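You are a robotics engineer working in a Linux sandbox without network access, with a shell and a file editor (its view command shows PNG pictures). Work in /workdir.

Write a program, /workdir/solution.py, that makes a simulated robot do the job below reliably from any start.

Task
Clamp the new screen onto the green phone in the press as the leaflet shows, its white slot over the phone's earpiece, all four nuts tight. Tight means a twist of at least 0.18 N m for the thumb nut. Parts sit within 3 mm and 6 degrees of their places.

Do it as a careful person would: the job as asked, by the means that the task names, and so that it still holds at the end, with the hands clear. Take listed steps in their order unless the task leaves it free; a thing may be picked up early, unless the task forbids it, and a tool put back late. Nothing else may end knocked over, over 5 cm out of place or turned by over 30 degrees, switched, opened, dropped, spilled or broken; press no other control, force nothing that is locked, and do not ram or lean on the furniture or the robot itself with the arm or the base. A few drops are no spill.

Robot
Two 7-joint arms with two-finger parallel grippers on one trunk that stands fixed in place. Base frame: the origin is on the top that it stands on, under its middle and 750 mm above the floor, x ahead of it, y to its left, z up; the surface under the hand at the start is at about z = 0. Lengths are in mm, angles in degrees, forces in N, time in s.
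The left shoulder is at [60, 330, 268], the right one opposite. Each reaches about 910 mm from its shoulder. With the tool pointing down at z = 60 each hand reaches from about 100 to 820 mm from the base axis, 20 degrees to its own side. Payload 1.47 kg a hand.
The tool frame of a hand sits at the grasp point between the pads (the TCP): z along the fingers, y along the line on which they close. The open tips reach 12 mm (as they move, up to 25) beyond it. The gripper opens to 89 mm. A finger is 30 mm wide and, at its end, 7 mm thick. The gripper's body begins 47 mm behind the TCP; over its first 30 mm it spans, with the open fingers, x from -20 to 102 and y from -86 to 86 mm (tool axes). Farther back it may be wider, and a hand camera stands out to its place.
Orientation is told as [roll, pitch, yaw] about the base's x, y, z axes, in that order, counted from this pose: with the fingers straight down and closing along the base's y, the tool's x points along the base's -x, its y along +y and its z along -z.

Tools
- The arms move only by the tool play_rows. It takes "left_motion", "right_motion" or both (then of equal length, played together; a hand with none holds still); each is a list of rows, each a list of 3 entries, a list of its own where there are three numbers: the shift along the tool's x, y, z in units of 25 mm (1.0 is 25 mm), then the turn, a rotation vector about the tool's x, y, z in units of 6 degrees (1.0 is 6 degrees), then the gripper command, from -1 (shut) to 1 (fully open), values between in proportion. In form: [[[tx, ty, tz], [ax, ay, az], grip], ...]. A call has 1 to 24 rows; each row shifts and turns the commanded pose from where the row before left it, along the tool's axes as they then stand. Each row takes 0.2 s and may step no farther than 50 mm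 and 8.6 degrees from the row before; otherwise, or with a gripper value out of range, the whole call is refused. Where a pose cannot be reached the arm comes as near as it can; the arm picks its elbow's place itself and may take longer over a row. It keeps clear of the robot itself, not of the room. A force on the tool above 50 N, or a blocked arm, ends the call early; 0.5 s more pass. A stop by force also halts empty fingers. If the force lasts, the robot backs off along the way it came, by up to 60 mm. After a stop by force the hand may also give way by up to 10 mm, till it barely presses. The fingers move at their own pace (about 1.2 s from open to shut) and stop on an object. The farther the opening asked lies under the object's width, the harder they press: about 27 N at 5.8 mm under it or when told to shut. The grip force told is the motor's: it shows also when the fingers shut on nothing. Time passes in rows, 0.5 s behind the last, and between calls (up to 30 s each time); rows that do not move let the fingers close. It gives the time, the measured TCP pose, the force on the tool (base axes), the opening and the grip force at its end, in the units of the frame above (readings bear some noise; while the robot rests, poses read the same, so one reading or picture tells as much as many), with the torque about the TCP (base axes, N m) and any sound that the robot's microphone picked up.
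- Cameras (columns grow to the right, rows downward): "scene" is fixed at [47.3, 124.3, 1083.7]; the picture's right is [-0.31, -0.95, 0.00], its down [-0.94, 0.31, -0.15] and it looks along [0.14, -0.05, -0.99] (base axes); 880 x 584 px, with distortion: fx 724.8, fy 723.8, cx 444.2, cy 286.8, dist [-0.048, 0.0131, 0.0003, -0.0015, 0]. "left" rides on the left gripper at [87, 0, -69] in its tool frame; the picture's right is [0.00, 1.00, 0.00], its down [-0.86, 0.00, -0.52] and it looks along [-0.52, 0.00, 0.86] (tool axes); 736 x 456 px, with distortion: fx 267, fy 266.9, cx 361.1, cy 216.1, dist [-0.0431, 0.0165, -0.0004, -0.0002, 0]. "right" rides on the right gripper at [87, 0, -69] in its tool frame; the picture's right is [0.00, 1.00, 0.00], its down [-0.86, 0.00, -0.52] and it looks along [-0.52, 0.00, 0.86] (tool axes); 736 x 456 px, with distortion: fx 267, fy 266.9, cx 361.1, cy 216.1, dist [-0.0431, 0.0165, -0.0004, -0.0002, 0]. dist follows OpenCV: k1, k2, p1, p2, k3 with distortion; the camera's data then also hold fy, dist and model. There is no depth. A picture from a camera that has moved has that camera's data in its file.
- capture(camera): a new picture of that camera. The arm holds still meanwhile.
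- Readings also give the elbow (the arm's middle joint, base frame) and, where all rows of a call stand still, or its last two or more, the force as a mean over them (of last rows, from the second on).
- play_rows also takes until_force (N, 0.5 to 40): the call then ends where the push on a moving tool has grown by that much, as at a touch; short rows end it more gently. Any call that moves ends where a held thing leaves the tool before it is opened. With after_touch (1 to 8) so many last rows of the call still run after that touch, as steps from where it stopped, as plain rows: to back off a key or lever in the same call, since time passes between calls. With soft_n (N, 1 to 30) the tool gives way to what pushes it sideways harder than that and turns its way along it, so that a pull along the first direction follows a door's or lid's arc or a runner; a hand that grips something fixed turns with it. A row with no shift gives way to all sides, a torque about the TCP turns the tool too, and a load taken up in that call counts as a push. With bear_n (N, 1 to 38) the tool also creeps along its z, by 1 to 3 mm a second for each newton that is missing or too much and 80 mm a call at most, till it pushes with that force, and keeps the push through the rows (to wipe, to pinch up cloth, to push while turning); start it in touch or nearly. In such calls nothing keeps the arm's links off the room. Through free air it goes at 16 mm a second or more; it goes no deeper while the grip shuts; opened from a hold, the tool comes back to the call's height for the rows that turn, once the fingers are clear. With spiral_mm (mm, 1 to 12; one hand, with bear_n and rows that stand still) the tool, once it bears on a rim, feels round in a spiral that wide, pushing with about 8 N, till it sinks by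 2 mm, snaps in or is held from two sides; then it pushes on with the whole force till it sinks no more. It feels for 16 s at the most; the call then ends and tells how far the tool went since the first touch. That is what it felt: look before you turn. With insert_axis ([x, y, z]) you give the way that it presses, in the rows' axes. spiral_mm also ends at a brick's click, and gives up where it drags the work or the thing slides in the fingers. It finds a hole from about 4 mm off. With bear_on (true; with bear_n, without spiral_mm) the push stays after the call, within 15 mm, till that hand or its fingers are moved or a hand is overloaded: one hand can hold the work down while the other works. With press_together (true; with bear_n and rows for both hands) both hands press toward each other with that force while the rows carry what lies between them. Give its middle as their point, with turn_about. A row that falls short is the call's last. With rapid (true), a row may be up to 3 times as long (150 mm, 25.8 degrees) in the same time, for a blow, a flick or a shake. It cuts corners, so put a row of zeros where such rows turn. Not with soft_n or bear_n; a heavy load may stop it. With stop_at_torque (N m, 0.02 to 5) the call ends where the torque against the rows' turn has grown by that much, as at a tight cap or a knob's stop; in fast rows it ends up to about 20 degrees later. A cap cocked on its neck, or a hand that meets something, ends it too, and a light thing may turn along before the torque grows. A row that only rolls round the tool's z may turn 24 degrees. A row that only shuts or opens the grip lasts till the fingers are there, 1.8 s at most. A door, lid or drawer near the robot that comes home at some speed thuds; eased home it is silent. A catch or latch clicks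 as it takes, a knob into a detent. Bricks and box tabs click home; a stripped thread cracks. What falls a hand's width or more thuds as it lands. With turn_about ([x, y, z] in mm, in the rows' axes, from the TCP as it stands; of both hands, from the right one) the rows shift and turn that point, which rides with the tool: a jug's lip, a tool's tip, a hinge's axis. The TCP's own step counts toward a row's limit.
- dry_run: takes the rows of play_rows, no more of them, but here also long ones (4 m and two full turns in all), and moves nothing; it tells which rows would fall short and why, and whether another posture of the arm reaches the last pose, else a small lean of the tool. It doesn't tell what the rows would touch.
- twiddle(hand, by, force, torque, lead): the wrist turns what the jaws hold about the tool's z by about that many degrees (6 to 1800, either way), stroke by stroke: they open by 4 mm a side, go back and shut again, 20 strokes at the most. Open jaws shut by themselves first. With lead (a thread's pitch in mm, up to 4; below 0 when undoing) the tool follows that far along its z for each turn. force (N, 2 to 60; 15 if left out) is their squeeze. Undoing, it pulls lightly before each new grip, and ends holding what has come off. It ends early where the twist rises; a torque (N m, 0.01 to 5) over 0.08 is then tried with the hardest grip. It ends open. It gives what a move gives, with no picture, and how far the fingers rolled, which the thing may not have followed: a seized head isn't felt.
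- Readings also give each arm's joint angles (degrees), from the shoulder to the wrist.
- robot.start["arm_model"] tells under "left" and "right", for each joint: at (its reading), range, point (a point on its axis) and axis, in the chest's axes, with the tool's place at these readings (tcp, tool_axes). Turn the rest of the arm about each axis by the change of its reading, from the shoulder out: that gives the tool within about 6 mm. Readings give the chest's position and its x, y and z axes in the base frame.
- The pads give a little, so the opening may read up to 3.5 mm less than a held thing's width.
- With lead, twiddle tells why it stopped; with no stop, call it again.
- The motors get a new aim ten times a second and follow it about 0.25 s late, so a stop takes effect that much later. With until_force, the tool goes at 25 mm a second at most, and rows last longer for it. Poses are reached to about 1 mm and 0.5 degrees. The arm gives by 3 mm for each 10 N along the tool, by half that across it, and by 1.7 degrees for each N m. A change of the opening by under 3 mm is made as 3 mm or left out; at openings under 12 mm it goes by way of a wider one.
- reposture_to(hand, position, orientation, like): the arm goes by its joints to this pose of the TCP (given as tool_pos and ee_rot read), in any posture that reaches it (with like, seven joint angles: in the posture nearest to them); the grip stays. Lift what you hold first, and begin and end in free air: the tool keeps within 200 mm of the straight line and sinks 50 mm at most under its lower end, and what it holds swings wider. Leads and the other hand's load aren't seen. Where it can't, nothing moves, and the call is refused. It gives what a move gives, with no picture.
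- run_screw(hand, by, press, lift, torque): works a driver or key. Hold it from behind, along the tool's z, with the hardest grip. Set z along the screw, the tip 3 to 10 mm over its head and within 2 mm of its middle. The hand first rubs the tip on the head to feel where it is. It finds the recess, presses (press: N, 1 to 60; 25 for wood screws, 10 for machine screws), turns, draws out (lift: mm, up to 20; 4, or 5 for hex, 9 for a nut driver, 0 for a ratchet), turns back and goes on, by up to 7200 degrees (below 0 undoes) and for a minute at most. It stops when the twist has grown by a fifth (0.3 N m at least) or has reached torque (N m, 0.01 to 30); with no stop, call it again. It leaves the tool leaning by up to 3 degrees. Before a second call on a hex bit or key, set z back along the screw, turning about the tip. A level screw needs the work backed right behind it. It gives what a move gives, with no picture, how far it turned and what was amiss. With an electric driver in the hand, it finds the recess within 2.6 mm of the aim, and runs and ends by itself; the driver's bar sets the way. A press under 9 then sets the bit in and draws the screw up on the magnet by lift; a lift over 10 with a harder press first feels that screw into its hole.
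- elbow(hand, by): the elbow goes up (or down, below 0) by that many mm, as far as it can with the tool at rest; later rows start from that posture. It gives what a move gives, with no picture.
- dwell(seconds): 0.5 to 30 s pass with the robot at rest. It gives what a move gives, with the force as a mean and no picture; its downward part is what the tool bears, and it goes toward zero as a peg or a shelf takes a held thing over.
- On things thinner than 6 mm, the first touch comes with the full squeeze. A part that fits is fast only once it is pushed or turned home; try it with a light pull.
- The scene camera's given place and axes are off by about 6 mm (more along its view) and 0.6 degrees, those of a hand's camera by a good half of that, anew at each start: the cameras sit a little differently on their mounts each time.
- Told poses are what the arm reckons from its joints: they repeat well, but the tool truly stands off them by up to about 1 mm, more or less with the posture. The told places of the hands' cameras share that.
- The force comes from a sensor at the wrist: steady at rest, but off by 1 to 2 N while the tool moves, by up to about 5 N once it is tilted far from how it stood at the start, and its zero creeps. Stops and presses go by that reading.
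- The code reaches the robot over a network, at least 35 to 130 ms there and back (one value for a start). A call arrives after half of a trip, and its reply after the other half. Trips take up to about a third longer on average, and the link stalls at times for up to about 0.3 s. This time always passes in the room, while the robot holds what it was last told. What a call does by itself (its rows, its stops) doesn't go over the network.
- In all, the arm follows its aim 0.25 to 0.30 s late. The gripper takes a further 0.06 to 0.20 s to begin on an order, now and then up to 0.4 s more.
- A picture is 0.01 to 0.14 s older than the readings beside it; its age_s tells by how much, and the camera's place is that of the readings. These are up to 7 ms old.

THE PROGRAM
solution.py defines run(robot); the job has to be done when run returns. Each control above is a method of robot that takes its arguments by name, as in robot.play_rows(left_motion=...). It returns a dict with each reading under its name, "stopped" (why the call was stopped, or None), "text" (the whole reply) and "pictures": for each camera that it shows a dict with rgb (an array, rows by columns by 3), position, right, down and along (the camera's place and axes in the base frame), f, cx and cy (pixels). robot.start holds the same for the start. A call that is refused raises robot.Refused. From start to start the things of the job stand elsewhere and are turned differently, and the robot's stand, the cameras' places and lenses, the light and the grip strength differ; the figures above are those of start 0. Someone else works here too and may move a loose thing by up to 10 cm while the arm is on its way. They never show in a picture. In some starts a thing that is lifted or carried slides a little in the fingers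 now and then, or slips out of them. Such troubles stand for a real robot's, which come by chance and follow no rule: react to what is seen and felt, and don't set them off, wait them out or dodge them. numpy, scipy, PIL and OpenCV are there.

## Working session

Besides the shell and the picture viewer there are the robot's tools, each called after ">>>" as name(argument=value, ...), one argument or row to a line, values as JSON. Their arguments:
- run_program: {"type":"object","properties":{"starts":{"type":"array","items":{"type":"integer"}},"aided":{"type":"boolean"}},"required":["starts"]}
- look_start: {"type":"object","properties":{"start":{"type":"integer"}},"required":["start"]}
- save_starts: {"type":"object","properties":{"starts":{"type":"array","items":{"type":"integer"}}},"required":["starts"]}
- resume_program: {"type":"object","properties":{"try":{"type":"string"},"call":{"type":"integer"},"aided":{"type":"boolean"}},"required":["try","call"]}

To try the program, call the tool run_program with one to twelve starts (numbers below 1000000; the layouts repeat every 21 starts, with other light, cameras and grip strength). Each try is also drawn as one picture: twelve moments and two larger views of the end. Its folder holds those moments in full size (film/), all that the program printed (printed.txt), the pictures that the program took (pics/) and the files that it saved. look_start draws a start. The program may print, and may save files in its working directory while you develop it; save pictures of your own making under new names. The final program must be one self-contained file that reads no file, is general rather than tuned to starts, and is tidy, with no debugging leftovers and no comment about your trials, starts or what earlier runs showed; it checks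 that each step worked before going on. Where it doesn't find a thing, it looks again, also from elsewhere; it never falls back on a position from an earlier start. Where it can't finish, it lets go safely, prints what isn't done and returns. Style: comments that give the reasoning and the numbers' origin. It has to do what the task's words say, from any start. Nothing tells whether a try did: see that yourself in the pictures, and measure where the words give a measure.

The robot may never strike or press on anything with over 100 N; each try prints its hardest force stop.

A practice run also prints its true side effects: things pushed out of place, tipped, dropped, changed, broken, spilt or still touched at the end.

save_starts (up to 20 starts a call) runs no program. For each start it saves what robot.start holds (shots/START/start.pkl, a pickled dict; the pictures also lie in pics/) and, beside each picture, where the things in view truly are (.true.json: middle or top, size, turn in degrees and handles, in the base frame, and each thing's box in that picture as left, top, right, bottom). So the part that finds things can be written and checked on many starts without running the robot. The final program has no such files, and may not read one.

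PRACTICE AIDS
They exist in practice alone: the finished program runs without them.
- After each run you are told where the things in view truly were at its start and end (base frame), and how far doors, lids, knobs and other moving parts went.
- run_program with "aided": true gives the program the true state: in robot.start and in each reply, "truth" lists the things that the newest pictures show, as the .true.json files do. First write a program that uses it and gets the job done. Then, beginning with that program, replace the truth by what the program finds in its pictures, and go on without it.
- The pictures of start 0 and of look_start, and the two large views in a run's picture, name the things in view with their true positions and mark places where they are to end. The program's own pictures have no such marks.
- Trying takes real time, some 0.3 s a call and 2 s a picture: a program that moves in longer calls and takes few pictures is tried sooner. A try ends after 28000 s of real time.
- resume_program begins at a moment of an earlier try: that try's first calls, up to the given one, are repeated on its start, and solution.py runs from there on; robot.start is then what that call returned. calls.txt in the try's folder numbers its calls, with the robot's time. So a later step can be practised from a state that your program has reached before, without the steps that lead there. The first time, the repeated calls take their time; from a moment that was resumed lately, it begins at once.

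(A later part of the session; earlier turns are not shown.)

```bash
cd /workdir; cat src/h_*.py src/i_*.py
```

```text
# --------------------------------------------------------------------------------------
# The bench: what is where, as the hands' cameras show it.
# --------------------------------------------------------------------------------------

KIT = {'press': 1, 'stop': 4, 'pad': 1, 'phone': 1, 'screen': 1, 'plate': 1, 'bar': 2, 'washer': 4, 'nut': 4}
ROUND = range(0, 360, 30)
# The leaflet's steps in their order. Each seat is (x, y, z, the yaws that are right) on the press;
# each z is the one before plus that part's height, the screen lying sunk in the phone's rim.
SEATS = {
    'stop': [(*peg, BASE_TOP, (90 * k,)) for k, peg in enumerate(PEGS)],
    'pad': [(0, 0, BASE_TOP, (0, 180))],
    'phone': [(0, 0, 20.0, (0, 180))],
    'screen': [(0, 0, 26.0, (0, 180))],
    'plate': [(0, 0, 28.0, (0, 180))],
    'bar': [(x, 0, 38.0, (90, 270)) for x in (40, -40)],
    'washer': [(*stud, 50.0, ROUND) for stud in STUDS],
    'nut': [(*stud, 54.0, ROUND) for stud in STUDS],
}
# Where the cameras look straight down from for a survey, as (x, y, the tool's yaw), 420 mm up.
# Together they show all that the arms reach, most of it from three sides or more.
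SURVEY = {'right': ((330, -20, -90), (380, -330, -90), (300, -170, 180), (370, -170, 0)),
          'left': ((330, 20, 90), (380, 330, 90), (300, 560, 180), (330, 200, 180), (370, 500, 0))}
# In a close view a mm is two or three pixels; the search for edges narrows through these.
CLOSE = (6, 4, 3, 2, 1.5, 1.5)


def overhead(x, y, yaw, z):
    """The tool's pose that has its camera look straight down from that place."""
    return upright(x, y, yaw, z) @ DOWN @ turn(y=31) @ shift(*-place_of(CAMERA))


class Bench:
    def __init__(self, robot):
        readings = dict(robot.start)
        self.arms = [Arm(robot, side, readings) for side in ('right', 'left')]
        for arm, other in zip(self.arms, self.arms[::-1]):
            # From the other arm's shoulder and elbow, which bulge, the robot keeps some 35 mm more.
            arm.strangers = np.r_[POLE, np.c_[other.links.balls(other.rest_posture)[0], RADII + 35 * (np.arange(len(RADII)) > 2)]]
        feet = [(FOOT, shift(*column)) for column in COLUMNS]
        self.fixed = self.own_body = stamp(np.zeros(CELLS.shape[:2], np.float32), [(MAST, np.eye(4)), *feet])
        self.parts, self.lost, self.press = [], [], None
        self.supports, self.rail_yaw, self.surveys = {}, 0.0, 0

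    def heights(self, *without):
        return stamp(self.fixed, [*self.supports.values(), *self.others(*without)])

    def room(self, *without):
        return Room(self.heights(*without))

    def others(self, *parts):
        return [part.thing for part in self.parts if part not in parts]

    def seated(self, kind):
        return [part for part in self.parts if part.kind == kind and part.seat is not None]

    def loose(self, kind):
        return [part for part in self.parts if part.kind == kind and part.seat is None]

    def goals(self, kind):
        """The free seats of a kind, as (seat, pose) for every pose in which a part is right there."""
        if kind == 'screen':
            # It goes into the phone's rim; the slot and the earpiece are both at their part's +x end.
            return [(0, raised(phone.pose, SEATS['screen'][0][2] - SEATS['phone'][0][2])) for phone in self.seated('phone')]
        taken = [part.seat for part in self.seated(kind)]
        return [(seat, self.press.pose @ upright(x, y, yaw, z)) for seat, (x, y, z, yaws) in enumerate(SEATS[kind])
                for yaw in yaws if seat not in taken]

    def use(self, arm):
        """Gets the other arm out of this one's way."""
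        for other in self.arms:
            if other is not arm:
                other.park(self.room())

    def seat_of(self, kind, pose):
        """The free seat that a part at this pose sits in, by the task's 3 mm and 6 degrees; or None."""
        for seat, goal in self.goals(kind):
            x, y, z, *tilt, yaw = untwist(inverse(goal) @ pose)
            if (np.hypot(x, y) < 3 and -2.5 < z < 2.5 + THREAD * (kind == 'nut') and norm(tilt) < 4
                    and abs(yaw) < (16 if kind in ('washer', 'nut') else 6)):
                return seat
        return None

    def survey_views(self):
        """Views of the whole table; each survey takes them from somewhat other places than the one before."""
        room, views, offset = self.room(), [], 40 * (self.surveys % 3)
        self.surveys += 1
        for arm in sorted(self.arms, key=lambda arm: arm.parked):
            self.use(arm)
            arm.set_opening(OPEN)
            goals = [overhead(x + offset / 2, y - offset * arm.outward, yaw, 420) for x, y, yaw in SURVEY[arm.side]]
            for goal, posture in zip(goals, arm.links.postures(goals, arm.strangers)[0]):
                with contextlib.suppress(OutOfReach):
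                    arm.travel(goal, posture, room)
                    views.append(arm.look())
        return views

    def look_around(self, point, arms=None, height=150):
        """Views of a place from three sides, by the arm that gets nearest to being straight over it."""
        room, offers = self.room(), []
        shifts = lattice((-60, 0, 60, 120), (-120, -60, 0, 60, 120), (0, 70, 190))
        for arm in arms or self.arms:
            stations = []
            for side in (0, 120, 240):
                tools = np.array([upright(point[0] + x, point[1] + y, side + yaw, height + z) @ DOWN
                                  for x, y, z in shifts for yaw in (-30, 30)])
                postures, strains = arm.links.postures(tools, arm.strangers)
                costs = np.where(room.clearance(tools, OPEN) > 30, 2 * strains, np.inf)
                costs += norm(tools[:, :3, 3] - (*point[:2], height)) / 25
                stations.append((costs.min(), tools[costs.argmin()], postures[costs.argmin()]))
            offers.append((sum(min(cost, 100) for cost, _, _ in stations) + 2 * arm.parked, arm, stations))
        _, arm, stations = min(offers, key=lambda offer: offer[0])
        self.use(arm)
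        arm.set_opening(OPEN)
        views = []
        for cost, tool, posture in sorted(stations, key=lambda station: station[2][6]):
            with contextlib.suppress(OutOfReach):
                if cost < np.inf:
                    arm.travel(tool, posture, room)
                    views.append(arm.look())
        return views

    def first_survey(self):
        """Finds the kit and calibrates the cameras on it."""
        for arm in self.arms:
            arm.attempt(at_least(arm.aim, TALL + 75))
        views, mounts = [], [arm.mount for arm in self.arms]
        for _ in range(2):
            views += self.survey_views()
            for mount in mounts:
                learn_wood(mount, [view for view in views if view.mount is mount])
            # The large parts show even through uncalibrated cameras, and calibrate them for the small ones.
            large = choose(candidates(('press', 'pad', 'phone', 'screen', 'plate', 'bar'), views), KIT)
            calibrate(mounts, views, large, (8, 6, 4, 3, 2, 1.5))
            found = calibrate(mounts, views, choose(candidates(KIT, views), KIT), (3, 2, 1.5))
            note('FOUND', len(found))
            if len(found) == sum(KIT.values()):
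                break
        self.parts = [Part(kind, pose) for kind, pose in found]
        if not self.loose('press'):
            raise Setback('the press base is nowhere to be seen')
        self.press = self.loose('press')[0]
        self.map_table(views)
        # From far off, a camera's place can't well be told from its tilt; close views of the press settle that.
        for arm in sorted(self.arms, key=lambda arm: arm.parked):
            views += self.look_around(place_of(self.press.pose), [arm], 115)
        for part, (_, pose) in zip(self.parts, calibrate(mounts, views, found, (8, 6, 4, 3, 2, 1.5))):
            part.pose = pose

    def map_table(self, views=()):
        """Maps all that stands on the table besides the kit."""
        # The stand and the rail are wood themselves; they are known by what lies on them, and remembered.
        for screen in (part for part in self.loose('screen') if on_support('screen', part.pose)):
            self.supports['stand'] = Shape().solid(prism(oblong(131, 61), -0.5, 0)), screen.pose
        washers = np.array([place_of(part.pose) for part in self.loose('washer') if on_support('washer', part.pose)])
        if len(washers) > 1 and 'rail' not in self.supports:
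            along = np.linalg.svd(washers - washers.mean(0))[2][0]
            self.rail_yaw = np.degrees(np.arctan2(along[1], along[0]))
            rail = Shape().solid(prism(oblong(190, 22), 0, 4)).solid(prism(oblong(190, 12), 0, 7))
            self.supports['rail'] = rail, upright(*washers.mean(0)[:2], self.rail_yaw)
        if views:
            self.fixed = np.where(self.own_body > 0, self.own_body, open_ends(lean_leaflets(carve(views, self.others()))))

    def lose(self, part):
        """Notes that a part is somewhere near its pose, and has to be searched for."""
        self.parts.remove(part)
        self.lost.append(part)

    def sightings(self, kind, views, box, count):
        """Where the views show a part of that kind besides the known ones, as (grade, pose), best first."""
        name, others = COLOUR[kind], self.others()
        alike = [part.thing for part in self.parts if COLOUR[part.kind] == name]
        # It lies on the table or on something known, but not on a peg or a stud.
        tops = stamp(np.zeros_like(self.fixed), others)
        ground = sample(ndimage.grey_opening(tops, 7), cells_of(grid(box, CELL))[..., ::-1], smooth=cv2.INTER_NEAREST)
        top = top_view(views, [name], box, CELL, ground + HEIGHT[kind] / 2, alike)[name]
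        found = []
        for _, x, y, _ in spots(top, 1 - top, box, CELL, SIZES[name], count):
            near = norm(CELLS[..., :2] - (x, y)) < WIDTH[kind] / 2
            if near.any() and self.fixed[near].min() < STUD_TOP:
                levels = {*np.percentile(tops[near], (10, 50, 90), method='nearest').round(1), *LEVELS.get(kind, ())}
                found.append(fit_fallen(kind, [upright(x, y, 0, level) for level in sorted(levels)], views, others, alike))
        for _, goal in {seat: (seat, goal) for seat, goal in self.goals(kind)}.values():
            for lift in (0, 4, 8) if kind in ('washer', 'nut') else (0,):
                pose, edges = fit_facing(kind, raised(goal, lift), best_views(views, goal), others, (1, 1, 2, 0, 0, 2))
                found.append((0.9 * edges, pose))
        note('sightings', *(np.r_[grade, place_of(pose), lean_of(pose) * np.sign(pose[2, 2])] for grade, pose in sorted(found, key=lambda entry: -entry[0])[:3]))
        return sorted(found, key=lambda entry: -entry[0])

    def look_for(self, part, point):
        """Whether a lost part is found round that point. Of a part that is there, 0.6 to 0.9 of the
        edges show in their places; of one that isn't, up to 0.3 by chance."""
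        for _ in range(2):
            box = np.repeat(point[:2], 2) + (-170, 170, -170, 170)
            views = self.look_around(point)
            grade, pose = next(iter(self.sightings(part.kind, views, box, 5) if views else ()), (0, None))
            if not 0.25 < grade < 0.65 or norm(place_of(pose)[:2] - point[:2]) < 50:
                break
            point = place_of(pose)
        if grade > 0.45:
            part.pose, part.seat, part.fast = pose, self.seat_of(part.kind, pose), False
            self.parts.append(part)
            note('REFOUND', part.kind, place_of(pose), np.degrees(np.arccos(pose[2, 2])), part.seat, grade, truth(self.arms[self.arms[0].parked], part.kind, place_of(pose)))
        return grade > 0.45

    def search(self, part):
        """Finds a part again: round where it was last, if that is known, and then all over the table."""
        if part.pose is not None and self.look_for(part, place_of(part.pose)):
            return self.map_table()
        views = self.survey_views()
        for _, pose in self.sightings(part.kind, views, TABLE, 10)[:3]:
            if self.look_for(part, place_of(pose)):
                return self.map_table(views)
        raise Setback(f'a {part.kind} is nowhere to be seen')

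    def follow(self, part, view):
        """Measures a part anew in a close view, and makes sure that it is still there."""
        spin = 0 if part.kind in ('nut', 'washer') and lean_of(part.pose) < 4 else 3
        pose, agree = fit_edges(part.kind, part.pose, [view], self.others(part), (2, 2, 0, 0, 0, spin), CLOSE)
        facing = heading(part.kind, pose, [view]) if part.kind in ('phone', 'screen') else 0
        note('follow', untwist(inverse(part.pose) @ pose)[[0, 1, 5]], agree, facing)
        if agree < 0.3 or apart(pose, part.pose)[0] > 6 or facing < -0.3:
            raise Setback(f'the {part.kind} is not where it was')
        part.pose = pose

    def move_press(self, pose):
        motion = pose @ inverse(self.press.pose)
        for part in self.parts:
            if part is self.press or part.seat is not None:
                part.pose = motion @ part.pose

    def follow_press(self, view):
        """Measures the press anew, by its own edges and by those of the stops, which sit on it without play."""
        before = self.press.pose
        members = [(part, inverse(before) @ part.pose) for part in (self.press, *self.seated('stop'))]
        sights = [Sight(view, SHAPES[part.kind], part.pose, self.others(part)) for part, _ in members]
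        pose = before @ twist(adjust(sights, lambda x: [(before @ twist(x) @ place, None) for _, place in members],
                                     (2, 2, 0.7, 0, 0, 1.5), CLOSE))
        agree = np.average([agreement([sight], pose @ place) for sight, (_, place) in zip(sights, members)],
                           weights=[len(sight.points) + 1e-6 for sight in sights])
        note('press', untwist(inverse(before) @ pose)[[0, 1, 5]], pose[2, 3], agree)
        if agree < 0.25:
            raise PressMoved('the press is not where it was')
        # The press stands on the table: what it seems to be off that is an error of distance along the view.
        along = view.pose[:3, 2]
        self.move_press(frame(-pose[2, 3] * along / along[2]) @ pose)

    def find_press(self):
        """Finds the press again, with all that sits on it. Its two ends are alike."""
        before = self.press.pose
        box = np.repeat(place_of(before)[:2], 2) + (-250, 250, -250, 250)
        for grade, _, pose in candidates(('press',), self.look_around(place_of(before), height=220), box)[:1]:
            note('PRESS', grade, place_of(pose))
            self.move_press(min((pose, pose @ turn(z=180)), key=lambda pose: apart(pose, before)[1]))


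class Planner:
    """Chooses the next part's trip: right to its seat, or by way of the table where no hand can make that."""

    def __init__(self, bench):
        self.bench, self.failures = bench, collections.Counter()

    def handicap(self, key):
        """A plan that has failed comes last, and that arm's others at the same spot are suspect too."""
        return 10 * self.failures[key] + 1.5 * sum(count for other, count in self.failures.items() if other[:2] == key[:2])

    def direct_plans(self, part, pose=None):
        """The plans that take a part, from where it is or from `pose`, right to a seat."""
        bench, trial = self.bench, part if pose is None else Part(part.kind, pose)
        room, goals = bench.room(part), [(seat, pose, 0) for seat, pose in bench.goals(part.kind)]
        return [plan for arm in bench.arms for plan in pair_up(
            arm, trial, pick_options(arm, trial, room, bench.rail_yaw, plain=True), lambda grasp: goals, room, True)]

    def way_for(self, plan):
        return find_way(plan, self.bench.room(plan.part))

    def first_workable(self, plans, limit=np.inf, also=lambda plan: True):
        plans = sorted((plan._replace(cost=plan.cost + self.handicap(plan.key)) for plan in plans), key=lambda plan: plan.cost)
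        return next((plan for plan in plans[:16] if plan.cost < limit and also(plan) and self.way_for(plan)), None)

    def table_plans(self, part, picks, away_from=(), as_it_is=True):
        """For one free spot after the other, the plans that lay the part down there."""
        bench = self.bench
        heights = stamp(bench.heights(part), away_from)
        room, shoulders = Room(heights), [arm.links.shoulder for arm in bench.arms]
        for x, y in itertools.islice(free_spots(part.kind, heights, part.pose, bench.press.pose, shoulders), 16):
            def goals_for(grasp, x=x, y=y):
                goals = [(None, upright(x, y, yaw) @ pose, cost) for pose, cost in layings(part, grasp, as_it_is) for yaw in ROUND]
                poses = np.reshape([pose for _, pose, _ in goals], (-1, 4, 4))
                return itertools.compress(goals, room.headroom(room.wide, underside(part.kind), poses)
                                          >= room.headroom(0 * heights, underside(part.kind), poses) - 1)
            yield [plan for arm in picks for plan in pair_up(arm, part, picks[arm], goals_for, room, False)]

    def any_picks(self, part, room, limit=np.inf, as_it_is=True):
        """For each arm its few best grasps, plain or not, by which the part can be laid down."""
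        picks = {}
        for arm in self.bench.arms:
            offers = ((pick.cost + self.handicap(pick.key) + min((cost for _, cost in layings(part, pick.grasp, as_it_is)), default=np.inf), pick)
                      for pick in pick_options(arm, part, room, self.bench.rail_yaw, plain=False))
            picks[arm] = [pick for cost, pick in sorted(offers, key=lambda offer: offer[0]) if cost < limit][:8]
        return picks

    def relay_plan(self, part, limit, away_from=(), as_it_is=True):
        """A plan that lays a part down where a hand can take it on to its seat at less than that cost."""
        @functools.lru_cache(maxsize=None)
        def leads_on(x, y, yaw):
            return any(onward.cost < limit for onward in self.direct_plans(part, upright(x, y, yaw)))

        def useful(plan):
            return limit == np.inf or tipped(part.pose) or leads_on(*plan.goal[:2, 3].round(), round(yaw_of(plan.goal)))
        picks = self.any_picks(part, self.bench.room(part), limit + 1, as_it_is)
        found = (self.first_workable(plans, limit + 2, useful) for plans in self.table_plans(part, picks, away_from, as_it_is))
        return next(filter(None, found), None) if any(picks.values()) else None

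    def clearing_plan(self, part):
        """A plan that moves a neighbour without which a part could be grasped."""
        for other in self.bench.parts:
            # The screen and the washers are thin, and better left on their stand and their rail.
            if (other is not part and other.seat is None and other.kind not in ('press', 'screen', 'washer')
                    and apart(other.pose, part.pose)[0] < 160):
                if any(self.any_picks(part, self.bench.room(part, other), 7).values()):
                    plan = self.relay_plan(other, np.inf, [(Shape().solid(prism(disc(220), 0, 1)), part.pose)])
                    if plan:
                        return plan
        return None

    def easiest(self, parts):
        """The easiest way to get on with one of these parts. Costs under 4 are those of relaxed postures with room to spare."""
        direct = [plan for part in parts for plan in self.direct_plans(part)]
        for limit in (4, 7, 12):
            yield self.first_workable(direct, limit)
            for part in parts:
                # A tipped part is turned over; only where there is no room for that is it first moved as it lies.
                if tipped(part.pose):
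                    yield self.relay_plan(part, limit + 3, as_it_is=False)
                if part.relays < (1 if tipped(part.pose) else 2) and (limit > 4 or not tipped(part.pose)) or limit == 12:
                    yield self.relay_plan(part, limit - 0.5)
            for part in parts if limit == 7 and not direct else ():
                yield self.clearing_plan(part)
        yield self.first_workable(direct)
        for part in parts:
            yield self.relay_plan(part, np.inf, as_it_is=False)

    def choose(self, kind):
        """The next trip for that kind, or None. A part that has fallen on something comes first: it may be in the way."""
        parts = self.bench.loose(kind)
        astray = [part for part in parts if lowest_point(kind, part.pose) > 3 and not on_support(kind, part.pose)]
        return next(filter(None, itertools.chain(self.easiest(astray), self.easiest(parts))), None)
```

```bash
cd /workdir; cat src/j_*.py src/k_*.py; cat dev/tail.py dev/replay.py
```

```text
# --------------------------------------------------------------------------------------
# One part's trip.
# --------------------------------------------------------------------------------------

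class Errand:
    """Fetches a part by a plan and sets it down. `held` is the part's pose in the tool frame."""

    def __init__(self, planner, plan):
        self.planner, self.bench, self.plan = planner, planner.bench, plan
        self.arm, self.part, self.kind, self.width = plan.arm, plan.part, plan.part.kind, plan.grasp.width
        self.held, self.way = inverse(plan.grasp.tool), None

    @property
    def in_hand(self):
        """The pads give, so a part reads up to 3.5 mm narrow; empty fingers go on to 8 mm under it."""
        return -4.5 < self.arm.opening - self.width < 2.5 and self.arm.asked < self.width

    @property
    def goal(self):
        """The plan's goal, as the press was last seen."""
        if self.plan.seat is None:
            return self.plan.goal
        return min((pose for seat, pose in self.bench.goals(self.kind) if seat == self.plan.seat),
                   key=lambda pose: apart(pose, self.plan.goal)[1])

    def tool_for(self, pose, lift=0.0):
        return raised(pose, lift) @ inverse(self.held)

    def height_left(self):
        return (self.arm.pose @ self.held)[2, 3] - self.goal[2, 3]

    def run(self):
        try:
            self.fetch()
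            self.carry()
            self.set_down()
        except OutOfReach:
            raise
        except Setback:
            self.abandon()
            self.bench.lose(self.part)
            raise

    def fetch(self):
        bench, arm, part = self.bench, self.arm, self.part
        bench.use(arm)
        arm.set_opening(self.plan.opening)
        arm.travel(backed(self.tool_for(part.pose), HOVER), self.plan.posture, bench.room())
        bench.follow(part, arm.look())
        self.way = self.planner.way_for(self.plan)
        if self.way is None or not arm.can_follow([self.tool_for(part.pose), *self.way, self.tool_for(self.goal)]):
            raise OutOfReach(f'the {arm.side} arm could not carry the {self.kind} that way')
        arm.move(backed(self.tool_for(part.pose), 24))
        bench.follow(part, arm.look())
        arm.move(self.tool_for(part.pose), step=4, until_force=6)
        if HEIGHT[self.kind] < 5 and not on_support(self.kind, part.pose):
            self.feel_ground()
        arm.set_opening(self.width - 8)
        note('grip', arm.opening - self.width, arm.reading('wrist_force'))
        if not self.in_hand:
            raise Setback(f'the fingers did not get hold of the {self.kind}')
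        if self.plan.seat is not None:
            # Closing has pushed the part to the middle, so its place in the hand is measured now.
            view = arm.look()
            part.pose = frame(view.tool[:3, 1] * -(inverse(view.tool) @ part.pose @ self.plan.grasp.tool)[1, 3]) @ part.pose
            bench.follow(part, view)
            self.held = inverse(view.tool) @ part.pose

    def feel_ground(self):
        """The tool's height is known to a millimetre, which is too little for a thin part on a flat top.
        So the tips feel for the top, and rise by what they will come down as they close."""
        arm, tool = self.arm, self.arm.aim
        closing = tip_reach(self.width) - tip_reach(arm.opening)
        touched = not arm.attempt(tool @ shift(z=closing + 3), step=0.7, until_force=2)
        note('ground', arm.pose[2, 3] - tip_reach(arm.opening), touched)
        arm.move(backed(arm.pose, closing + 0.2) if touched else tool)

    def check_grip(self):
        if not self.in_hand:
            raise Setback(f'the {self.kind} slipped out of the fingers')

    def look(self):
        """Measures the part in the fingers, and the press under it."""
        self.check_grip()
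        view = self.arm.look()
        pose, agree = fit_edges(self.kind, view.tool @ self.held, [view], (), (2, 2, 1, 4, 4, 2), (9, *CLOSE))
        slide = untwist(inverse(view.tool @ self.held) @ pose)
        note('held', slide, agree)
        # One view tells a part's place to about a mm, its height to two, and its tilt to two degrees.
        if agree < 0.25 or norm(slide[:2]) > 2.5 or abs(slide[2]) > 3 or norm(slide[3:5]) > 4:
            self.held = inverse(view.tool) @ pose
            raise Setback(f'the {self.kind} has slid in the fingers')
        if norm(slide[:2]) > 1.3:
            self.held = self.held @ shift(*slide[:2])
        self.part.pose = view.tool @ self.held
        self.bench.follow_press(view)

    def carry(self):
        self.arm.move(*self.way)
        self.check_grip()
        if self.plan.seat is not None:
            self.look()

    def lower(self, height, force, step):
        """Goes down to that height over the goal, or till something touches; tells how much height is left.

        A stop takes a quarter of a second to act, and adds 4 N for each mm of the rows' length.
        """
        self.arm.attempt(self.tool_for(self.goal, height), step=step, until_force=force)
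        note('down', untwist(inverse(self.goal) @ self.arm.pose @ self.held)[:3], self.arm.reading('wrist_force'), bool(self.arm.readings['stopped']))
        self.check_grip()
        return self.height_left()

    def feel_round(self, force, width):
        self.arm.press([self.arm.aim] * 2, force, spiral_mm=width)
        note('spiral', untwist(inverse(self.goal) @ self.arm.pose @ self.held)[:3], self.arm.readings['stopped'])

    def line_up(self):
        """Holds the part just over where it will meet the press; tells how high that is over its seat."""
        entry = ENTRY[self.kind] - SEATS[self.kind][0][2]
        self.arm.move(self.tool_for(self.goal, entry + 5), step=15)
        self.look()
        self.arm.move(self.tool_for(self.goal, entry + 1.5))
        return entry

    def drop_in(self):
        """The stops' chamfers lead a flat part in; once past them, it may drop the rest."""
        entry, gap = self.line_up(), drop_gap(self.kind)
        return any(self.lower(gap or -1.5, force, 3) < gap + 2.5 for force in (5, 10, 15)) or self.height_left() < entry - 4

    def slip_on(self):
        """The pegs and studs end in a narrow tip of 2 mm, and a part often lands on the step under it. Pushed
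        hard there, it would tilt in the fingers and jam; so it comes down gently and feels round for the way."""
        entry, gap = self.line_up(), drop_gap(self.kind)
        past, home = entry - 6, gap + 4
        for force, width in ((3, 2), (4, 3), (6, 4), (0, 0)):
            if self.height_left() < past + 1 or self.lower(past, 2, 0.7) < past + 1:
                self.lower(gap or -1.5, 5, 1.5)
            if self.height_left() < home:
                return True
            if force:
                self.feel_round(force + 2 * (self.kind != 'washer'), width)
        return False

    def screw_on(self):
        """Sets a nut on its stud and runs it down, but not home: one nut alone would tip its bar up."""
        for again in range(3):
            self.line_up()
            if self.lower(THREAD - 4, 2, 0.7) > THREAD + 0.7 or again:
                self.feel_round(3, 2)
            place = place_of(inverse(self.goal) @ self.arm.pose @ self.held)
            if norm(place[:2]) < 2.5 and place[2] > THREAD - 5 and catch_thread(self.arm, self.held) and self.in_hand:
                self.part.pose = raised(self.goal, THREAD - 1 - twiddle(self.arm, 1700, 0.06)[0] * PITCH / 360)
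                return True
        return False

    def set_down(self):
        bench, arm, part, seat = self.bench, self.arm, self.part, self.plan.seat
        righted = tipped(part.pose) and seat is None
        if seat is None:
            self.lower(-1.5, 4, 3)
            part.pose, part.relays = raised(self.goal, -lowest_point(self.kind, self.goal)), part.relays + 1
        elif not {'nut': self.screw_on, 'stop': self.slip_on, 'bar': self.slip_on, 'washer': self.slip_on}.get(self.kind, self.drop_in)():
            raise Setback(f'the {self.kind} does not go into its place')
        elif self.kind != 'nut':
            part.pose = self.goal
        self.withdraw()
        if righted:
            return bench.lose(part)
        view = arm.look()
        if seat is not None:
            bench.follow_press(view)
            pose, agree = fit_edges(self.kind, part.pose, [view], bench.others(part), (1.5, 1.5, 1.5, 2, 2, 2), CLOSE)
            note('placed', untwist(inverse(part.pose) @ pose), agree)
            if agree < 0.45 or bench.seat_of(self.kind, pose) != seat:
                raise Setback(f'the {self.kind} does not sit in its place')
        if seat is None or self.kind == 'phone':
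            bench.follow(part, view)
        part.seat = seat

    def withdraw(self):
        """Lets go and draws back; near the other arm, the robot may stop the hand short."""
        self.arm.set_opening(max(self.arm.asked, self.width + 10))
        self.arm.attempt(backed(self.arm.aim, HOVER))

    def abandon(self):
        """Lays a part that is still held on the table, lets go and gets the hand clear."""
        planner, arm, part = self.planner, self.arm, self.part
        arm.aim = arm.pose
        if self.in_hand:
            height = OVER_STUDS if apart(arm.aim, self.bench.press.pose)[0] < 200 else CARRY
            free = arm.attempt(raised(arm.aim, max(height - (arm.aim @ self.held)[2, 3], 0)), step=3, until_force=12)
            part.pose = arm.aim @ self.held
            picks = {arm: [Pick(0, (), self.plan.grasp._replace(tool=inverse(self.held)), self.width, arm.joints)]}
            plan = next(filter(None, map(planner.first_workable, planner.table_plans(part, picks))), None) if free else None
            note('LAY DOWN', plan and place_of(plan.goal))
            if plan:
                arm.attempt(*planner.way_for(plan))
            if self.in_hand:
                arm.attempt(raised(arm.aim, -5 - lowest_point(self.kind, arm.aim @ self.held)), step=3, until_force=4)
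        if arm.asked < self.width:
            part.pose = arm.pose @ self.held
        self.withdraw()


# --------------------------------------------------------------------------------------
# The screen, the nuts, and the job as a whole.
# --------------------------------------------------------------------------------------

# The task asks for 0.18 N m. The nuts are turned to a good third more, and count as tight from a tenth more.
TORQUE, TIGHT = 0.25, 0.198


def hover_over(bench, tools, opening):
    """Takes the handiest arm to 40 mm behind one of these tool poses; gives the arm and that pose."""
    offers = sorted((strain + 2 * arm.parked + abs(posture[6] - arm.joints[6]) / 300, arm.side, k, arm, posture)
                    for arm in bench.arms for k, (posture, strain) in enumerate(zip(*arm.approaches(tools))) if strain < np.inf)
    for _, _, k, arm, posture in offers[::2][:4]:
        with contextlib.suppress(OutOfReach):
            bench.use(arm)
            arm.set_opening(opening)
            arm.travel(backed(tools[k], 40), posture, bench.room())
            return arm, tools[k]
    raise OutOfReach('no hand gets to the press')


def settle_screen(bench, screen):
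    """The phone's rim leaves the screen half a millimetre a side, so it often lands with an edge on
    the rim. The fingertips bear lightly on it and rub it round in small circles till it has dropped in."""
    phone = bench.seated('phone')[0]
    glass = raised(phone.pose, HEIGHT['phone'])
    arm, on_glass = hover_over(bench, np.array([glass @ turn(z=yaw) @ DOWN @ shift(z=-tip_reach(30)) for yaw in (0, 180)]), 30)
    arm.move(raised(on_glass, 5))
    arm.press([arm.aim] * 6, 3)
    note('touch', untwist(inverse(on_glass) @ arm.pose)[2])
    for _ in range(2):
        arm.press([arm.aim @ shift(*at) for at in (*disc(6, sides=10), *disc(6, sides=10), (0, 0), (0, 0), (0, 0))], 3)
        note('rubbed', untwist(inverse(on_glass) @ arm.pose)[2])
    arm.attempt(backed(arm.aim, HOVER))
    view = arm.look()
    bench.follow_press(view)
    goal = raised(phone.pose, SEATS['screen'][0][2] - SEATS['phone'][0][2])
    pose, agree = fit_edges('screen', goal, [view], bench.others(screen, phone), (1.5, 1.5, 1, 1, 1, 2), CLOSE)
    note('settled', untwist(inverse(goal) @ pose), agree, heading('screen', pose, [view]))
    if agree < 0.45 or apart(pose, goal)[0] > 3 or apart(pose, goal)[1] > 3 or heading('screen', pose, [view]) < -0.3:
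        bench.lose(screen)
        raise Setback('the screen does not sit in the phone')
    screen.pose, screen.fast = goal, True


def catch_thread(arm, held):
    """Turns a nut that is held on its stud's end under a light push, and tells by a light pull whether it has caught."""
    nut, stroke = arm.aim @ held, 150
    back = max(stroke - arm.roll_left(), 0)
    angles = np.r_[np.linspace(0, back, int(back / 7.5) + 1), np.linspace(back, back - stroke, 21)]
    arm.press([nut @ turn(z=angle) @ inverse(held) for angle in angles], 2)
    seated = arm.aim
    caught = not arm.attempt(backed(seated, 5), step=0.7, until_force=6) and arm.readings['stopped']
    note('CATCH', back, bool(caught), (seated @ held)[2, 3], (arm.pose @ held)[2, 3], arm.reading('wrist_force'))
    return caught and arm.attempt(seated)


def twiddle(arm, most, torque):
    """Turns a nut down till its twist reaches the torque, or by `most` degrees; tells how far the fingers
    rolled and what twist stopped them."""
    rolled, stopped = 0.0, None
    for _ in range(5):
        if not stopped and rolled < most - 30:
            stopped = arm.call('twiddle', hand=arm.side, by=min(most - rolled, 1800), lead=PITCH, torque=torque)
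            rolled += arm.readings.pop('fingers rolled', 0)
            note('twiddle', rolled, arm.pose[2, 3] - tip_reach(28), stopped)
    arm.aim, arm.asked = arm.pose, arm.opening
    told = re.search(r'about ([\d.]+) N m', stopped or '')
    return rolled, float(told[1]) if told else torque * ('rose to the torque' in (stopped or ''))


def tighten(bench, nut):
    """Tightens a nut. It has proved tight once it takes the twist without turning to speak of, and
    only for as long as no other nut turns, which may ease it."""
    grips = np.array([upright(0, 0, yaw, TIPS['nut'] + 1.5) @ DOWN @ shift(z=-tip_reach(WIDTH['nut'])) for yaw in ROUND])
    tools = nut.pose @ grips
    arm, tool = hover_over(bench, tools[bench.room(nut).fits(tools, WIDTH['nut'], 6, tight=True)], WIDTH['nut'] + 12)
    grip, view, home = inverse(nut.pose) @ tool, arm.look(), SEATS['nut'][0][2]
    bench.follow_press(view)
    pose, agree = max((fit_edges('nut', raised(nut.pose, home + lift - nut.pose[2, 3]), [view], bench.others(nut), (0.5, 0.5, 2, 0, 0, 0), CLOSE)
                       for lift in (0, 3, 6)), key=lambda fit: fit[1])
    note('NUT', nut.seat, untwist(inverse(nut.pose) @ pose)[:2], pose[2, 3], agree)
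    if agree < 0.45:
        bench.lose(nut)
        raise Setback('a nut is not on its stud')
    nut.pose = raised(nut.pose, max(pose[2, 3], home) - nut.pose[2, 3])
    arm.move(nut.pose @ grip, step=5, until_force=6)
    if nut.pose[2, 3] > home + THREAD - 2.5:
        arm.set_opening(WIDTH['nut'] - 8)
        catch_thread(arm, inverse(grip))
    rolled, twisted = twiddle(arm, 2700, TORQUE)
    arm.set_opening(WIDTH['nut'] + 12)
    arm.attempt(backed(arm.aim, 40))
    for other in bench.seated('nut') if rolled > 30 else ():
        other.fast = False
    if twisted < TIGHT or rolled < 30 and nut.pose[2, 3] > home + 4:
        raise Setback('a nut does not get tight on its washer')
    nut.fast = rolled <= 30


class Job:
    """Goes by what the bench shows, so that after any setback it simply takes the next step again."""

    def __init__(self, robot):
        self.bench = Bench(robot)
        self.planner = Planner(self.bench)
        # The seats run round the press, so this order of the nuts is crosswise.
        self.crosswise = itertools.cycle((0, 2, 1, 3))

    def undone(self):
        """What is left to do, in the leaflet's order, as (kind, whether it still has to be put on)."""
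        for kind in SEATS:
            seated = self.bench.seated(kind)
            yield from [(kind, True)] * (KIT[kind] - len(seated))
            yield from ((kind, False) for part in seated if kind in ('screen', 'nut') and not part.fast)

    def put_on(self, kind):
        if not self.bench.loose(kind):
            return self.bench.search(Part(kind, None))
        plan = self.planner.choose(kind)
        if plan is None:
            # It may lie otherwise than it seemed to.
            self.bench.lose(self.bench.loose(kind)[0])
            raise Setback(f'no hand can take the {kind}')
        note('PLAN', plan.part.kind, plan.arm.side, place_of(plan.part.pose), plan.seat, plan.cost, lean_of(plan.part.pose @ plan.grasp.tool), lean_of(plan.goal @ plan.grasp.tool), plan.posture)
        try:
            return Errand(self.planner, plan).run()
        except Setback:
            self.planner.failures[plan.key] += 1
            raise

    def step(self):
        bench = self.bench
        note('SNAP', snap(bench))
        if bench.press is None:
            bench.first_survey()
        elif bench.lost:
            bench.search(bench.lost.pop())
        else:
            kind, missing = next(self.undone())
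            if missing:
                self.put_on(kind)
            elif kind == 'screen':
                settle_screen(bench, bench.seated('screen')[0])
            else:
                nuts = {nut.seat: nut for nut in bench.seated('nut')}
                tighten(bench, next(nuts[seat] for seat in self.crosswise if not nuts[seat].fast))

    def work(self):
        """Works till all is done, or till 30 steps in a row have brought it no nearer; tells the last trouble."""
        least, idle, trouble = np.inf, 0, None
        while any(self.undone()) and idle < 30:
            try:
                try:
                    self.step()
                except PressMoved:
                    self.bench.find_press()
                    raise
            except Setback as setback:
                note('SETBACK', setback)
                trouble, idle = setback, idle + 1
            left = len(list(self.undone()))
            least, idle = min(left, least), 0 if left < least else idle + 1
        return trouble

    def clear_hands(self):
        for arm in sorted(self.bench.arms, key=lambda arm: arm.parked):
            if arm.reading('finger_force') > 5:
                arm.attempt(raised(arm.aim, -arm.aim[2, 3]), step=3, until_force=4)
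                arm.set_opening(arm.opening + 10)
            with contextlib.suppress(OutOfReach):
                arm.park(self.bench.room())


def run(robot):
    job = Job(robot)
    try:
        trouble = job.work()
    except Exception as error:  # Whatever it is, the hands still have to let go and get clear.
        note('Error', trace())
        trouble = error
    job.clear_hands()
    left = collections.Counter(f'{kind} {"to put on" if missing else "to make fast"}' for kind, missing in job.undone())
    print(f'Not done ({trouble}): ' + ', '.join(f'{count} {what}' for what, count in left.items()) if left
          else 'The screen is clamped on the phone, and all four nuts are tight.')
    note('DONE' if not left else 'GAVE UP')


# ---- development only: logging ----
import pickle as _pickle, time as _time, traceback as _tb
_LOG = []
def _fmt(v):
    if isinstance(v, (np.ndarray, list, tuple)):
        return '[' + ' '.join(_fmt(x) for x in v) + ']'
    if isinstance(v, (float, np.floating)):
        return ('%.2f' if abs(v) < 1 else '%.1f' if abs(v) < 20 else '%.0f') % v
    return str(v)[:110]
_NOTES = []
def note(*a):
    _NOTES.append('%d ' % (len(_LOG) + _BASE) + ' '.join(_fmt(v) for v in a))
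def truth(arm, name, near=None):
    ts = [t for t in arm.readings.get('truth', []) if (' ' + name) in t['name'] or name == t['name']]
    if near is not None: ts = sorted(ts, key=lambda t: norm(np.array(t['centre']) - near))[:1]
    return [(t['centre'], t.get('tilt'), t['foot_top_z'][0]) for t in ts]
def trace():
    _NOTES.append(_tb.format_exc()); return ''

def _strip(r):
    r = dict(r)
    if r.get('pictures'):
        r['pictures'] = {c: {k: v for k, v in p.items() if k != 'rgb'} for c, p in r['pictures'].items()}
    return r
class _Rec:
    def __init__(s, robot):
        s._r, s.start, s.Refused = robot, robot.start, robot.Refused
    def __getattr__(s, name):
        def f(**k):
            try:
                r = getattr(s._r, name)(**k)
            except s.Refused as e:
                _LOG.append((name, k, str(e))); note('REFUSED', name, e); raise
            _LOG.append((name, k, _strip(r)))
            if r.get('sound') or 'sound' in r['text']: note('SOUND', r.get('sound'))
            if r.get('stopped') and 'changed by as much' not in r['stopped']: note('STOP', name, r['stopped'][15:] if r['stopped'].startswith('stopped in row') else r['stopped'])
            return r
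        return f
_SNAPS = {}
def snap(b):
    n = sum(not isinstance(l[2], str) for l in _LOG) + _BASE
    _SNAPS[n] = _pickle.dumps(dict(
        readings=_strip(b.arms[0].readings), fixed=__import__('zlib').compress(b.fixed.astype(np.float16).tobytes()), rail_yaw=b.rail_yaw,
        parts=[dict(vars(p)) for p in b.parts], lost=[dict(vars(p)) for p in b.lost], supports={k: (v[0].corners, v[1]) for k, v in b.supports.items()},
        arms=[dict(mount=dict(vars(a.mount)), skew=a.skew, asked=a.asked, aim=a.aim, parked=a.parked) for a in b.arms]))
    return n
def unsnap(robot, data):
    d = _pickle.loads(data)
    robot.start = {**d['readings'], **{k: v for k, v in robot.start.items() if k != 'pictures'}}
    b = Bench(robot)
    b.fixed = np.frombuffer(__import__('zlib').decompress(d['fixed']), np.float16).astype(np.float32).reshape(b.fixed.shape)
    b.rail_yaw = d['rail_yaw']
    for v in d['parts']:
        b.parts.append(Part(v['kind'], v['pose'])); vars(b.parts[-1]).update(v)
    for v in d.get('lost', ()):
        b.lost.append(Part(v['kind'], v['pose'])); vars(b.lost[-1]).update(v)
    b.press = b.loose('press')[0]
    for k, (cs, pose) in d['supports'].items():
        b.supports[k] = (functools.reduce(Shape.solid, cs, Shape()), pose)
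    for a, v in zip(b.arms, d['arms']):
        vars(a.mount).update(v.pop('mount')); vars(a).update(v)
    return b
_BASE, _DATA = 0, None
def assemble(bench):
    global Bench
    keep, Bench = Bench, lambda robot: bench
    _run(None)
#RESUME
_run = run
def run(robot):
    t = _time.process_time()
    try:
        _run(_Rec(robot)) if _DATA is None else resumed(unsnap(_Rec(robot), __import__('base64').b64decode(_DATA)))
    except Exception:
        _NOTES.append(_tb.format_exc()); print('CRASH', _tb.format_exc()[-150:])
    finally:
        if type(robot).__name__ != 'Replay':
            _pickle.dump((_strip(robot.start), _LOG), open('rec.pkl', 'wb'))
            _pickle.dump(_SNAPS, open('snaps.pkl', 'wb'))
            open('notes.txt', 'w').write('\n'.join(_NOTES) + '\ncpu %.0f\n' % (_time.process_time() - t))
from lib import *
import lib
class End(BaseException): pass
class Replay:
    """Gives back a recorded run's replies; raises End at call `upto`."""
    class Refused(Exception): pass
    def __init__(s,run,upto=10**9):
        s.dir=glob.glob(f'/workdir/runs/{run}*')[0] if '_' not in run else '/workdir/runs/'+run
        s.start,s.log=pickle.load(open(s.dir+'/rec.pkl','rb'));s.i=0;s.upto=upto;s.truth=None
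        for c,p in s.start['pictures'].items(): p['rgb']=s.pic(0,c)
    def pic(s,n,c):
        if n:
            fs=sorted((f for f in os.listdir(s.dir+'/pics') if f.endswith('.png') and not f.startswith('000')),key=lambda f:int(f.split('_')[0]))
            f=fs[sum(l[0]=='capture' for l in s.log[:n])-1];assert c in f
        else: f=f'000_{c}.png'
        return np.ascontiguousarray(cv2.imread(f'{s.dir}/pics/{f}')[...,::-1])
    def reply(s,i):
        n,k,r=s.log[i-1]
        if n=='capture': r=dict(r,pictures={c:dict(p,rgb=s.pic(i,c)) for c,p in r['pictures'].items()})
        return r
    def __getattr__(s,name):
        def f(**k):
            if s.i>=min(len(s.log),s.upto): raise End
            n,k0,r=s.log[s.i]
            if n!=name: print('DIVERGED at',s.i+1,n,name);raise End
            s.i+=1
            if isinstance(r,str): raise s.Refused(r)
            s.truth=r.get('truth',s.truth)
            return s.reply(s.i)
        return f
def locals_at_end(f):
    """runs f; on any exception gives {function name: locals}"""
    import traceback
    try: f()
    except BaseException as e:
        tb=e.__traceback__;out={}
        while tb: out[tb.tb_frame.f_code.co_name]=tb.tb_frame.f_locals;tb=tb.tb_next
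        print('ended by',type(e).__name__,e);return out
def bench_at(run,n):
    """the bench of that snapshot (n as in the SNAP note), and a function that gives the view of a call"""
    import zlib
    R=Replay(run);d=pickle.loads(pickle.load(open(R.dir+'/snaps.pkl','rb'))[n]);R.start={**d['readings'],**R.start} if 'arm_model' not in R.start else R.start
    b=Bench(R);b.fixed=np.frombuffer(zlib.decompress(d['fixed']),np.float16).astype(np.float32).reshape(b.fixed.shape);b.rail_yaw=d['rail_yaw']
    for v in d['parts']: b.parts.append(Part(v['kind'],v['pose']));vars(b.parts[-1]).update(v)
    for v in d.get('lost',()): b.lost.append(Part(v['kind'],v['pose']));vars(b.lost[-1]).update(v)
    b.press=b.loose('press')[0]
    for k,(cs,pose) in d['supports'].items(): b.supports[k]=(functools.reduce(Shape.solid,cs,Shape()),pose)
    b.arms[0].readings.update(d['readings'])
    for a,v in zip(b.arms,d['arms']): vars(a.mount).update(v.pop('mount'));vars(a).update(v)
    def view(i):
        c=R.log[i-1][1]['camera'];w=next(l[2][c+'_gripper_width'] for l in R.log[i-1::-1] if isinstance(l[2],dict) and 'time_s' in l[2])
        return View(R.reply(i)['pictures'][c],b.arms[c=='left'].mount,w)
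    return b,view,R
```

```bash
cd /workdir; sed -n 268,284p src/f_arms.py; cat dev/sum.sh dev/nt.sh dev/lib.py; ls runs | tail -8; dev/nt.sh 032_start138 1 260 | cut -c1-220
```

```text
                yield stations, postures

    def travel(self, goal, posture, room):
        """Takes the empty hand to a pose. A way that the robot gives up is planned anew from where it ended."""
        for skip in (0, 1, 3, 5):
            for stations, postures in itertools.islice(self.routes(goal, posture, room), skip, skip + 1):
                if apart(self.aim, stations[0])[0] > 2:
                    self.attempt(stations[0], step=45)
                if all(map(self.swing, postures[1:], stations[1:])) and (
                        apart(stations[-1], goal)[0] < 2 or self.attempt(goal, step=45)):
                    return
        raise OutOfReach(f'there is no free way for the {self.side} hand')

    def park(self, room):
        if not self.parked:
            self.travel(self.rest, self.rest_posture[0], room)
            self.parked = True
#!/bin/bash
# sum.sh RUN [n] : setbacks and last lines of each try of that run
for d in /workdir/runs/$1_start${3:-*}; do echo "== $(basename $d) $(tail -1 $d/calls.txt | cut -d' ' -f1-3) $(tail -1 $d/notes.txt) refused $(grep -c REFUSED $d/notes.txt) $(grep -o 'DONE\|GAVE UP' $d/notes.txt)"
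awk '/ PLAN /{p=$3" "substr($4,1,1)} /SETBACK|LAY DOWN|SOUND|Error|REFOUND|50 N|blocked/{print "  ["p"] "$0}' $d/notes.txt | sed 's/SETBACK //; s/hand did not get where it should//; s/stopped in row//; s/; the commanded.*//; s/(left hand)//; s/(right hand)//' | cut -c1-125 | head -${2:-14}; done
#!/bin/bash
# nt.sh RUN from to : notes in that range of calls
awk -v a=$2 -v b=$3 '$1>=a && $1<=b' /workdir/runs/$1/notes.txt | grep -v '^    \|STOP play_rows . (.* it sank' | sed 's/stopped in row.*//; s/ 0\.00 0\.00 0\.00//' | cut -c1-140
import glob,pickle,sys,os
sys.path.insert(0,'/workdir/dev')
from sheet import sheet
def source(): return ''.join(open(f).read() for f in sorted(glob.glob('/workdir/src/*.py')))
import numpy as np
np.set_printoptions(suppress=True,linewidth=200,precision=2)
def note(*a): pass
def truth(*a): pass
exec(source(),globals())
NAMES={'press base':'press','corner stop':'stop','silicone pad':'pad','screenless phone':'phone','new screen':'screen','press plate':'plate','clamp bar':'bar','thick washer':'washer','thumb nut':'nut'}
def true_pose(t):
    k=NAMES[t['name']];c=t['centre'];T=upright(c[0],c[1],t['yaw'],t['foot_top_z'][0])
    if k=='stop':T=T@shift(8,8)
    if k=='bar':T=T@turn(z=90)
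    return k,T
def load(run):
    L=pickle.load(open(f'/workdir/runs/{run}/log.pkl','rb'));m={'left':Mount(),'right':Mount()};V=[];tr={}
    for l in L:
        for t in l[2].get('truth',[]):
            if t['name'] in NAMES: tr[(t['name'],tuple(t['centre']))]=true_pose(t)
        if l[1]=='scene':continue
        v=View(l[2]['pictures'][l[1]],m[l[1]],l[3][l[1]+'_gripper_width']);v.side=l[1];v.tag=l[0];V.append(v)
    return V,m,list(tr.values())
SURVEYS=sorted([os.path.basename(d) for d in glob.glob('/workdir/runs/01[01]_start*')],key=lambda s:int(s.split('start')[1])%21)
def draw(v,items,scale=2,crop=True,pad=10,size=None):
    """items: list of base-frame point arrays"""
    im=cv2.resize(v.rgb,None,fx=scale,fy=scale,interpolation=cv2.INTER_CUBIC);al=[]
    for P in items:
        uv=(v.pixels(P)+.5)*scale-.5;al.append(uv)
        for u in uv: cv2.circle(im,(int(u[0]*16),int(u[1]*16)),14,(255,0,255),-1,cv2.LINE_AA,4)
    if crop:
        uv=np.concatenate(al);lo=np.maximum(uv.min(0)-pad*scale,0).astype(int);hi=(uv.max(0)+pad*scale).astype(int);im=im[lo[1]:hi[1],lo[0]:hi[0]]
    if size: f=size/max(im.shape[:2]);im=cv2.resize(im,None,fx=f,fy=f,interpolation=cv2.INTER_AREA)
    return np.ascontiguousarray(im)
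def start_truth(s):
    import json;tr={}
    for f in glob.glob(f'/workdir/shots/{s}/**/*.true.json',recursive=True):
        d=json.load(open(f));d=d if isinstance(d,list) else d.get('things',d)
        for t in d:
            if t['name'] in NAMES: tr[(t['name'],tuple(t['centre']))]=true_pose(t)
    return list(tr.values())
def loadcal(run):
    V,m,tr=load(run);c,p=pickle.load(open('/workdir/dev/cal.pkl','rb'))[run]
    for h in m: m[h].camera,m[h].arm=c[h];m[h].known=True
    return V,m,p
def loadfound(run):
    V,m,tr=load(run);c,p=pickle.load(open('/workdir/dev/found.pkl','rb'))[run]
    for h in m: m[h].camera,m[h].arm,m[h].wood=c[h];m[h].known=True
    return V,m,p
def u8(a): return (np.clip(a,0,1)*255).astype(np.uint8)
027_start144
027_start146
028_start140
029_start140
030_start140
031_start133
032_start138
032_start146
24 FOUND 19
44 SNAP 44
44 PLAN stop left [152 15.7 0.00] 1 0.99 0.00 0.00 [76 -2.2 -1.2 160 -0.11 22 88]
54 follow [0.61 -0.48 0.49] 0.91 0
57 follow [-0.29 0.09 0.38] 0.79 0
59 grip 0.00 [0.10 0.20 0.50]
60 follow [0.10 -0.48 -0.13] 0.79 0
62 held [0.01 3.2 -1.3 3.2 -0.15 0.24] 0.88
63 LAY DOWN [330 -118 0.00]
67 SETBACK the stop has slid in the fingers
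67 SNAP 67
74 sightings [0.41 314 -115 19.0 -0.00] [0.21 77 -63 12.7 0.00] [0.10 70 -144 14.4 0.00]
98 sightings [0.47 313 -116 19.0 -0.00] [0.17 77 -63 15.0 0.00] [0.17 69 -144 14.7 0.00]
104 sightings [0.34 314 -115 0.00 0.00] [0.14 70 -144 12.4 0.00] [0.14 77 -63 14.7 0.00]
111 sightings [0.14 228 -78 16.1 0.00] [0.10 220 -159 14.1 0.00] [0.08 70 -144 13.9 0.00]
117 sightings [0.36 197 3.0 0.00 0.00] [0.16 220 -159 16.7 0.00] [0.08 70 -144 11.8 0.00]
124 sightings [0.43 315 -115 19.0 -0.00] [0.14 77 -63 14.8 0.00] [0.13 70 -144 13.8 0.00]
124 SETBACK a stop is nowhere to be seen
124 SNAP 124
124 PLAN stop right [207 -4.7 0.00] 2 0.79 0.00 0.00 [67 4.1 0.01 152 -0.02 24 0.88]
128 follow [0.56 0.62 -0.09] 0.79 0
131 follow [0.38 -0.34 -0.33] 0.63 0
133 grip 0.00 [-0.20 -0.10 0.90]
134 follow [1.5 -0.31 -0.43] 0.66 0
136 held [-0.45 -0.10 0.32 -0.38 0.11 -0.08] 0.74
136 press [-0.60 -0.27 -0.07] 0.44 0.71
138 held [-0.58 -0.08 0.23 -0.36 0.62 0.05] 0.83
138 press [0.47 -0.50 -0.23] 0.50 0.55
140 down [-0.03 0.44 11.0] [-0.50 -0.20 0.70] True
141 spiral [-0.01 -0.31 0.22] 
142 down [0.08 -0.20 0.22] [-0.80 -0.70 1.3] True
145 press [-0.10 0.33 0.18] 0.51 0.68
145 placed [0.32 -0.04 0.03 -0.61 -0.81 0.18] 0.92
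145 SNAP 145
145 PLAN stop left [253 -348 0.00] 1 2.2 0.00 0.00 [67 64 17.0 53 -16.8 65 -32]
154 REFUSED reposture_to it found no way there; nothing moved
157 follow [-0.95 1.2 -0.10] 0.86 0
160 follow [-0.18 0.24 -0.33] 0.88 0
162 grip 0.00 [-0.20 0.20 0.20]
163 follow [0.07 0.31 0.25] 0.74 0
164 STOP play_rows 6 (left hand): the held thing left the tool; the commanded pose is now the measured one
166 SETBACK the left hand did not get where it should (
166 SNAP 165
173 sightings [0.37 272 -328 0.00 0.00] [0.34 314 -114 19.0 -0.00] [0.22 71 -143 14.3 0.00]
174 REFUSED reposture_to it found no way there; nothing moved
179 REFUSED reposture_to it found no way there; nothing moved
185 sightings [0.35 265 -315 19.0 -0.00] [0.22 71 -143 15.2 0.00] [0.09 78 -63 14.7 0.00]
210 sightings [0.54 280 -313 4.3 -82] [0.51 324 -105 19.0 -0.00] [0.21 79 -63 13.8 0.00]
220 sightings [0.36 272 -328 19.0 -0.00] [0.19 71 -143 14.9 0.00] [0.09 78 -63 13.4 0.00]
226 sightings [0.39 325 -103 19.0 -0.00] [0.19 79 -63 13.4 0.00] [0.11 70 -144 15.2 0.00]
232 sightings [0.12 221 -159 15.4 0.00] [0.08 70 -144 14.4 0.00] [0.08 79 -63 12.7 0.00]
232 SETBACK a stop is nowhere to be seen
232 SNAP 229
232 PLAN stop left [192 -271 0.00] None 2.1 15.0 15.0 [70 45 3.9 85 13.2 57 59]
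236 follow [-0.60 -0.07 0.17] 0.96 0
239 follow [-0.36 -0.69 0.19] 0.87 0
241 grip 0.00 [1.0 0.10 0.00]
243 down [0.32 0.42 -0.09] [0.60 0.40 0.70] True
246 follow [0.65 0.16 0.06] 0.93 0
246 SNAP 243
246 PLAN stop left [182 -5.3 0.00] 1 0.53 0.00 0.00 [71 3.0 0.24 153 -0.02 24 131]
251 follow [-0.07 -0.36 0.03] 0.92 0
254 follow [0.17 -0.40 0.10] 0.81 0
256 grip 0.00 [0.30 0.10 0.40]
257 follow [0.06 -0.45 -0.16] 0.86 0
259 held [0.01 0.55 0.25 0.61 0.02 -0.07] 0.96
259 press [1.3 0.37 0.04] 0.46 0.81
```

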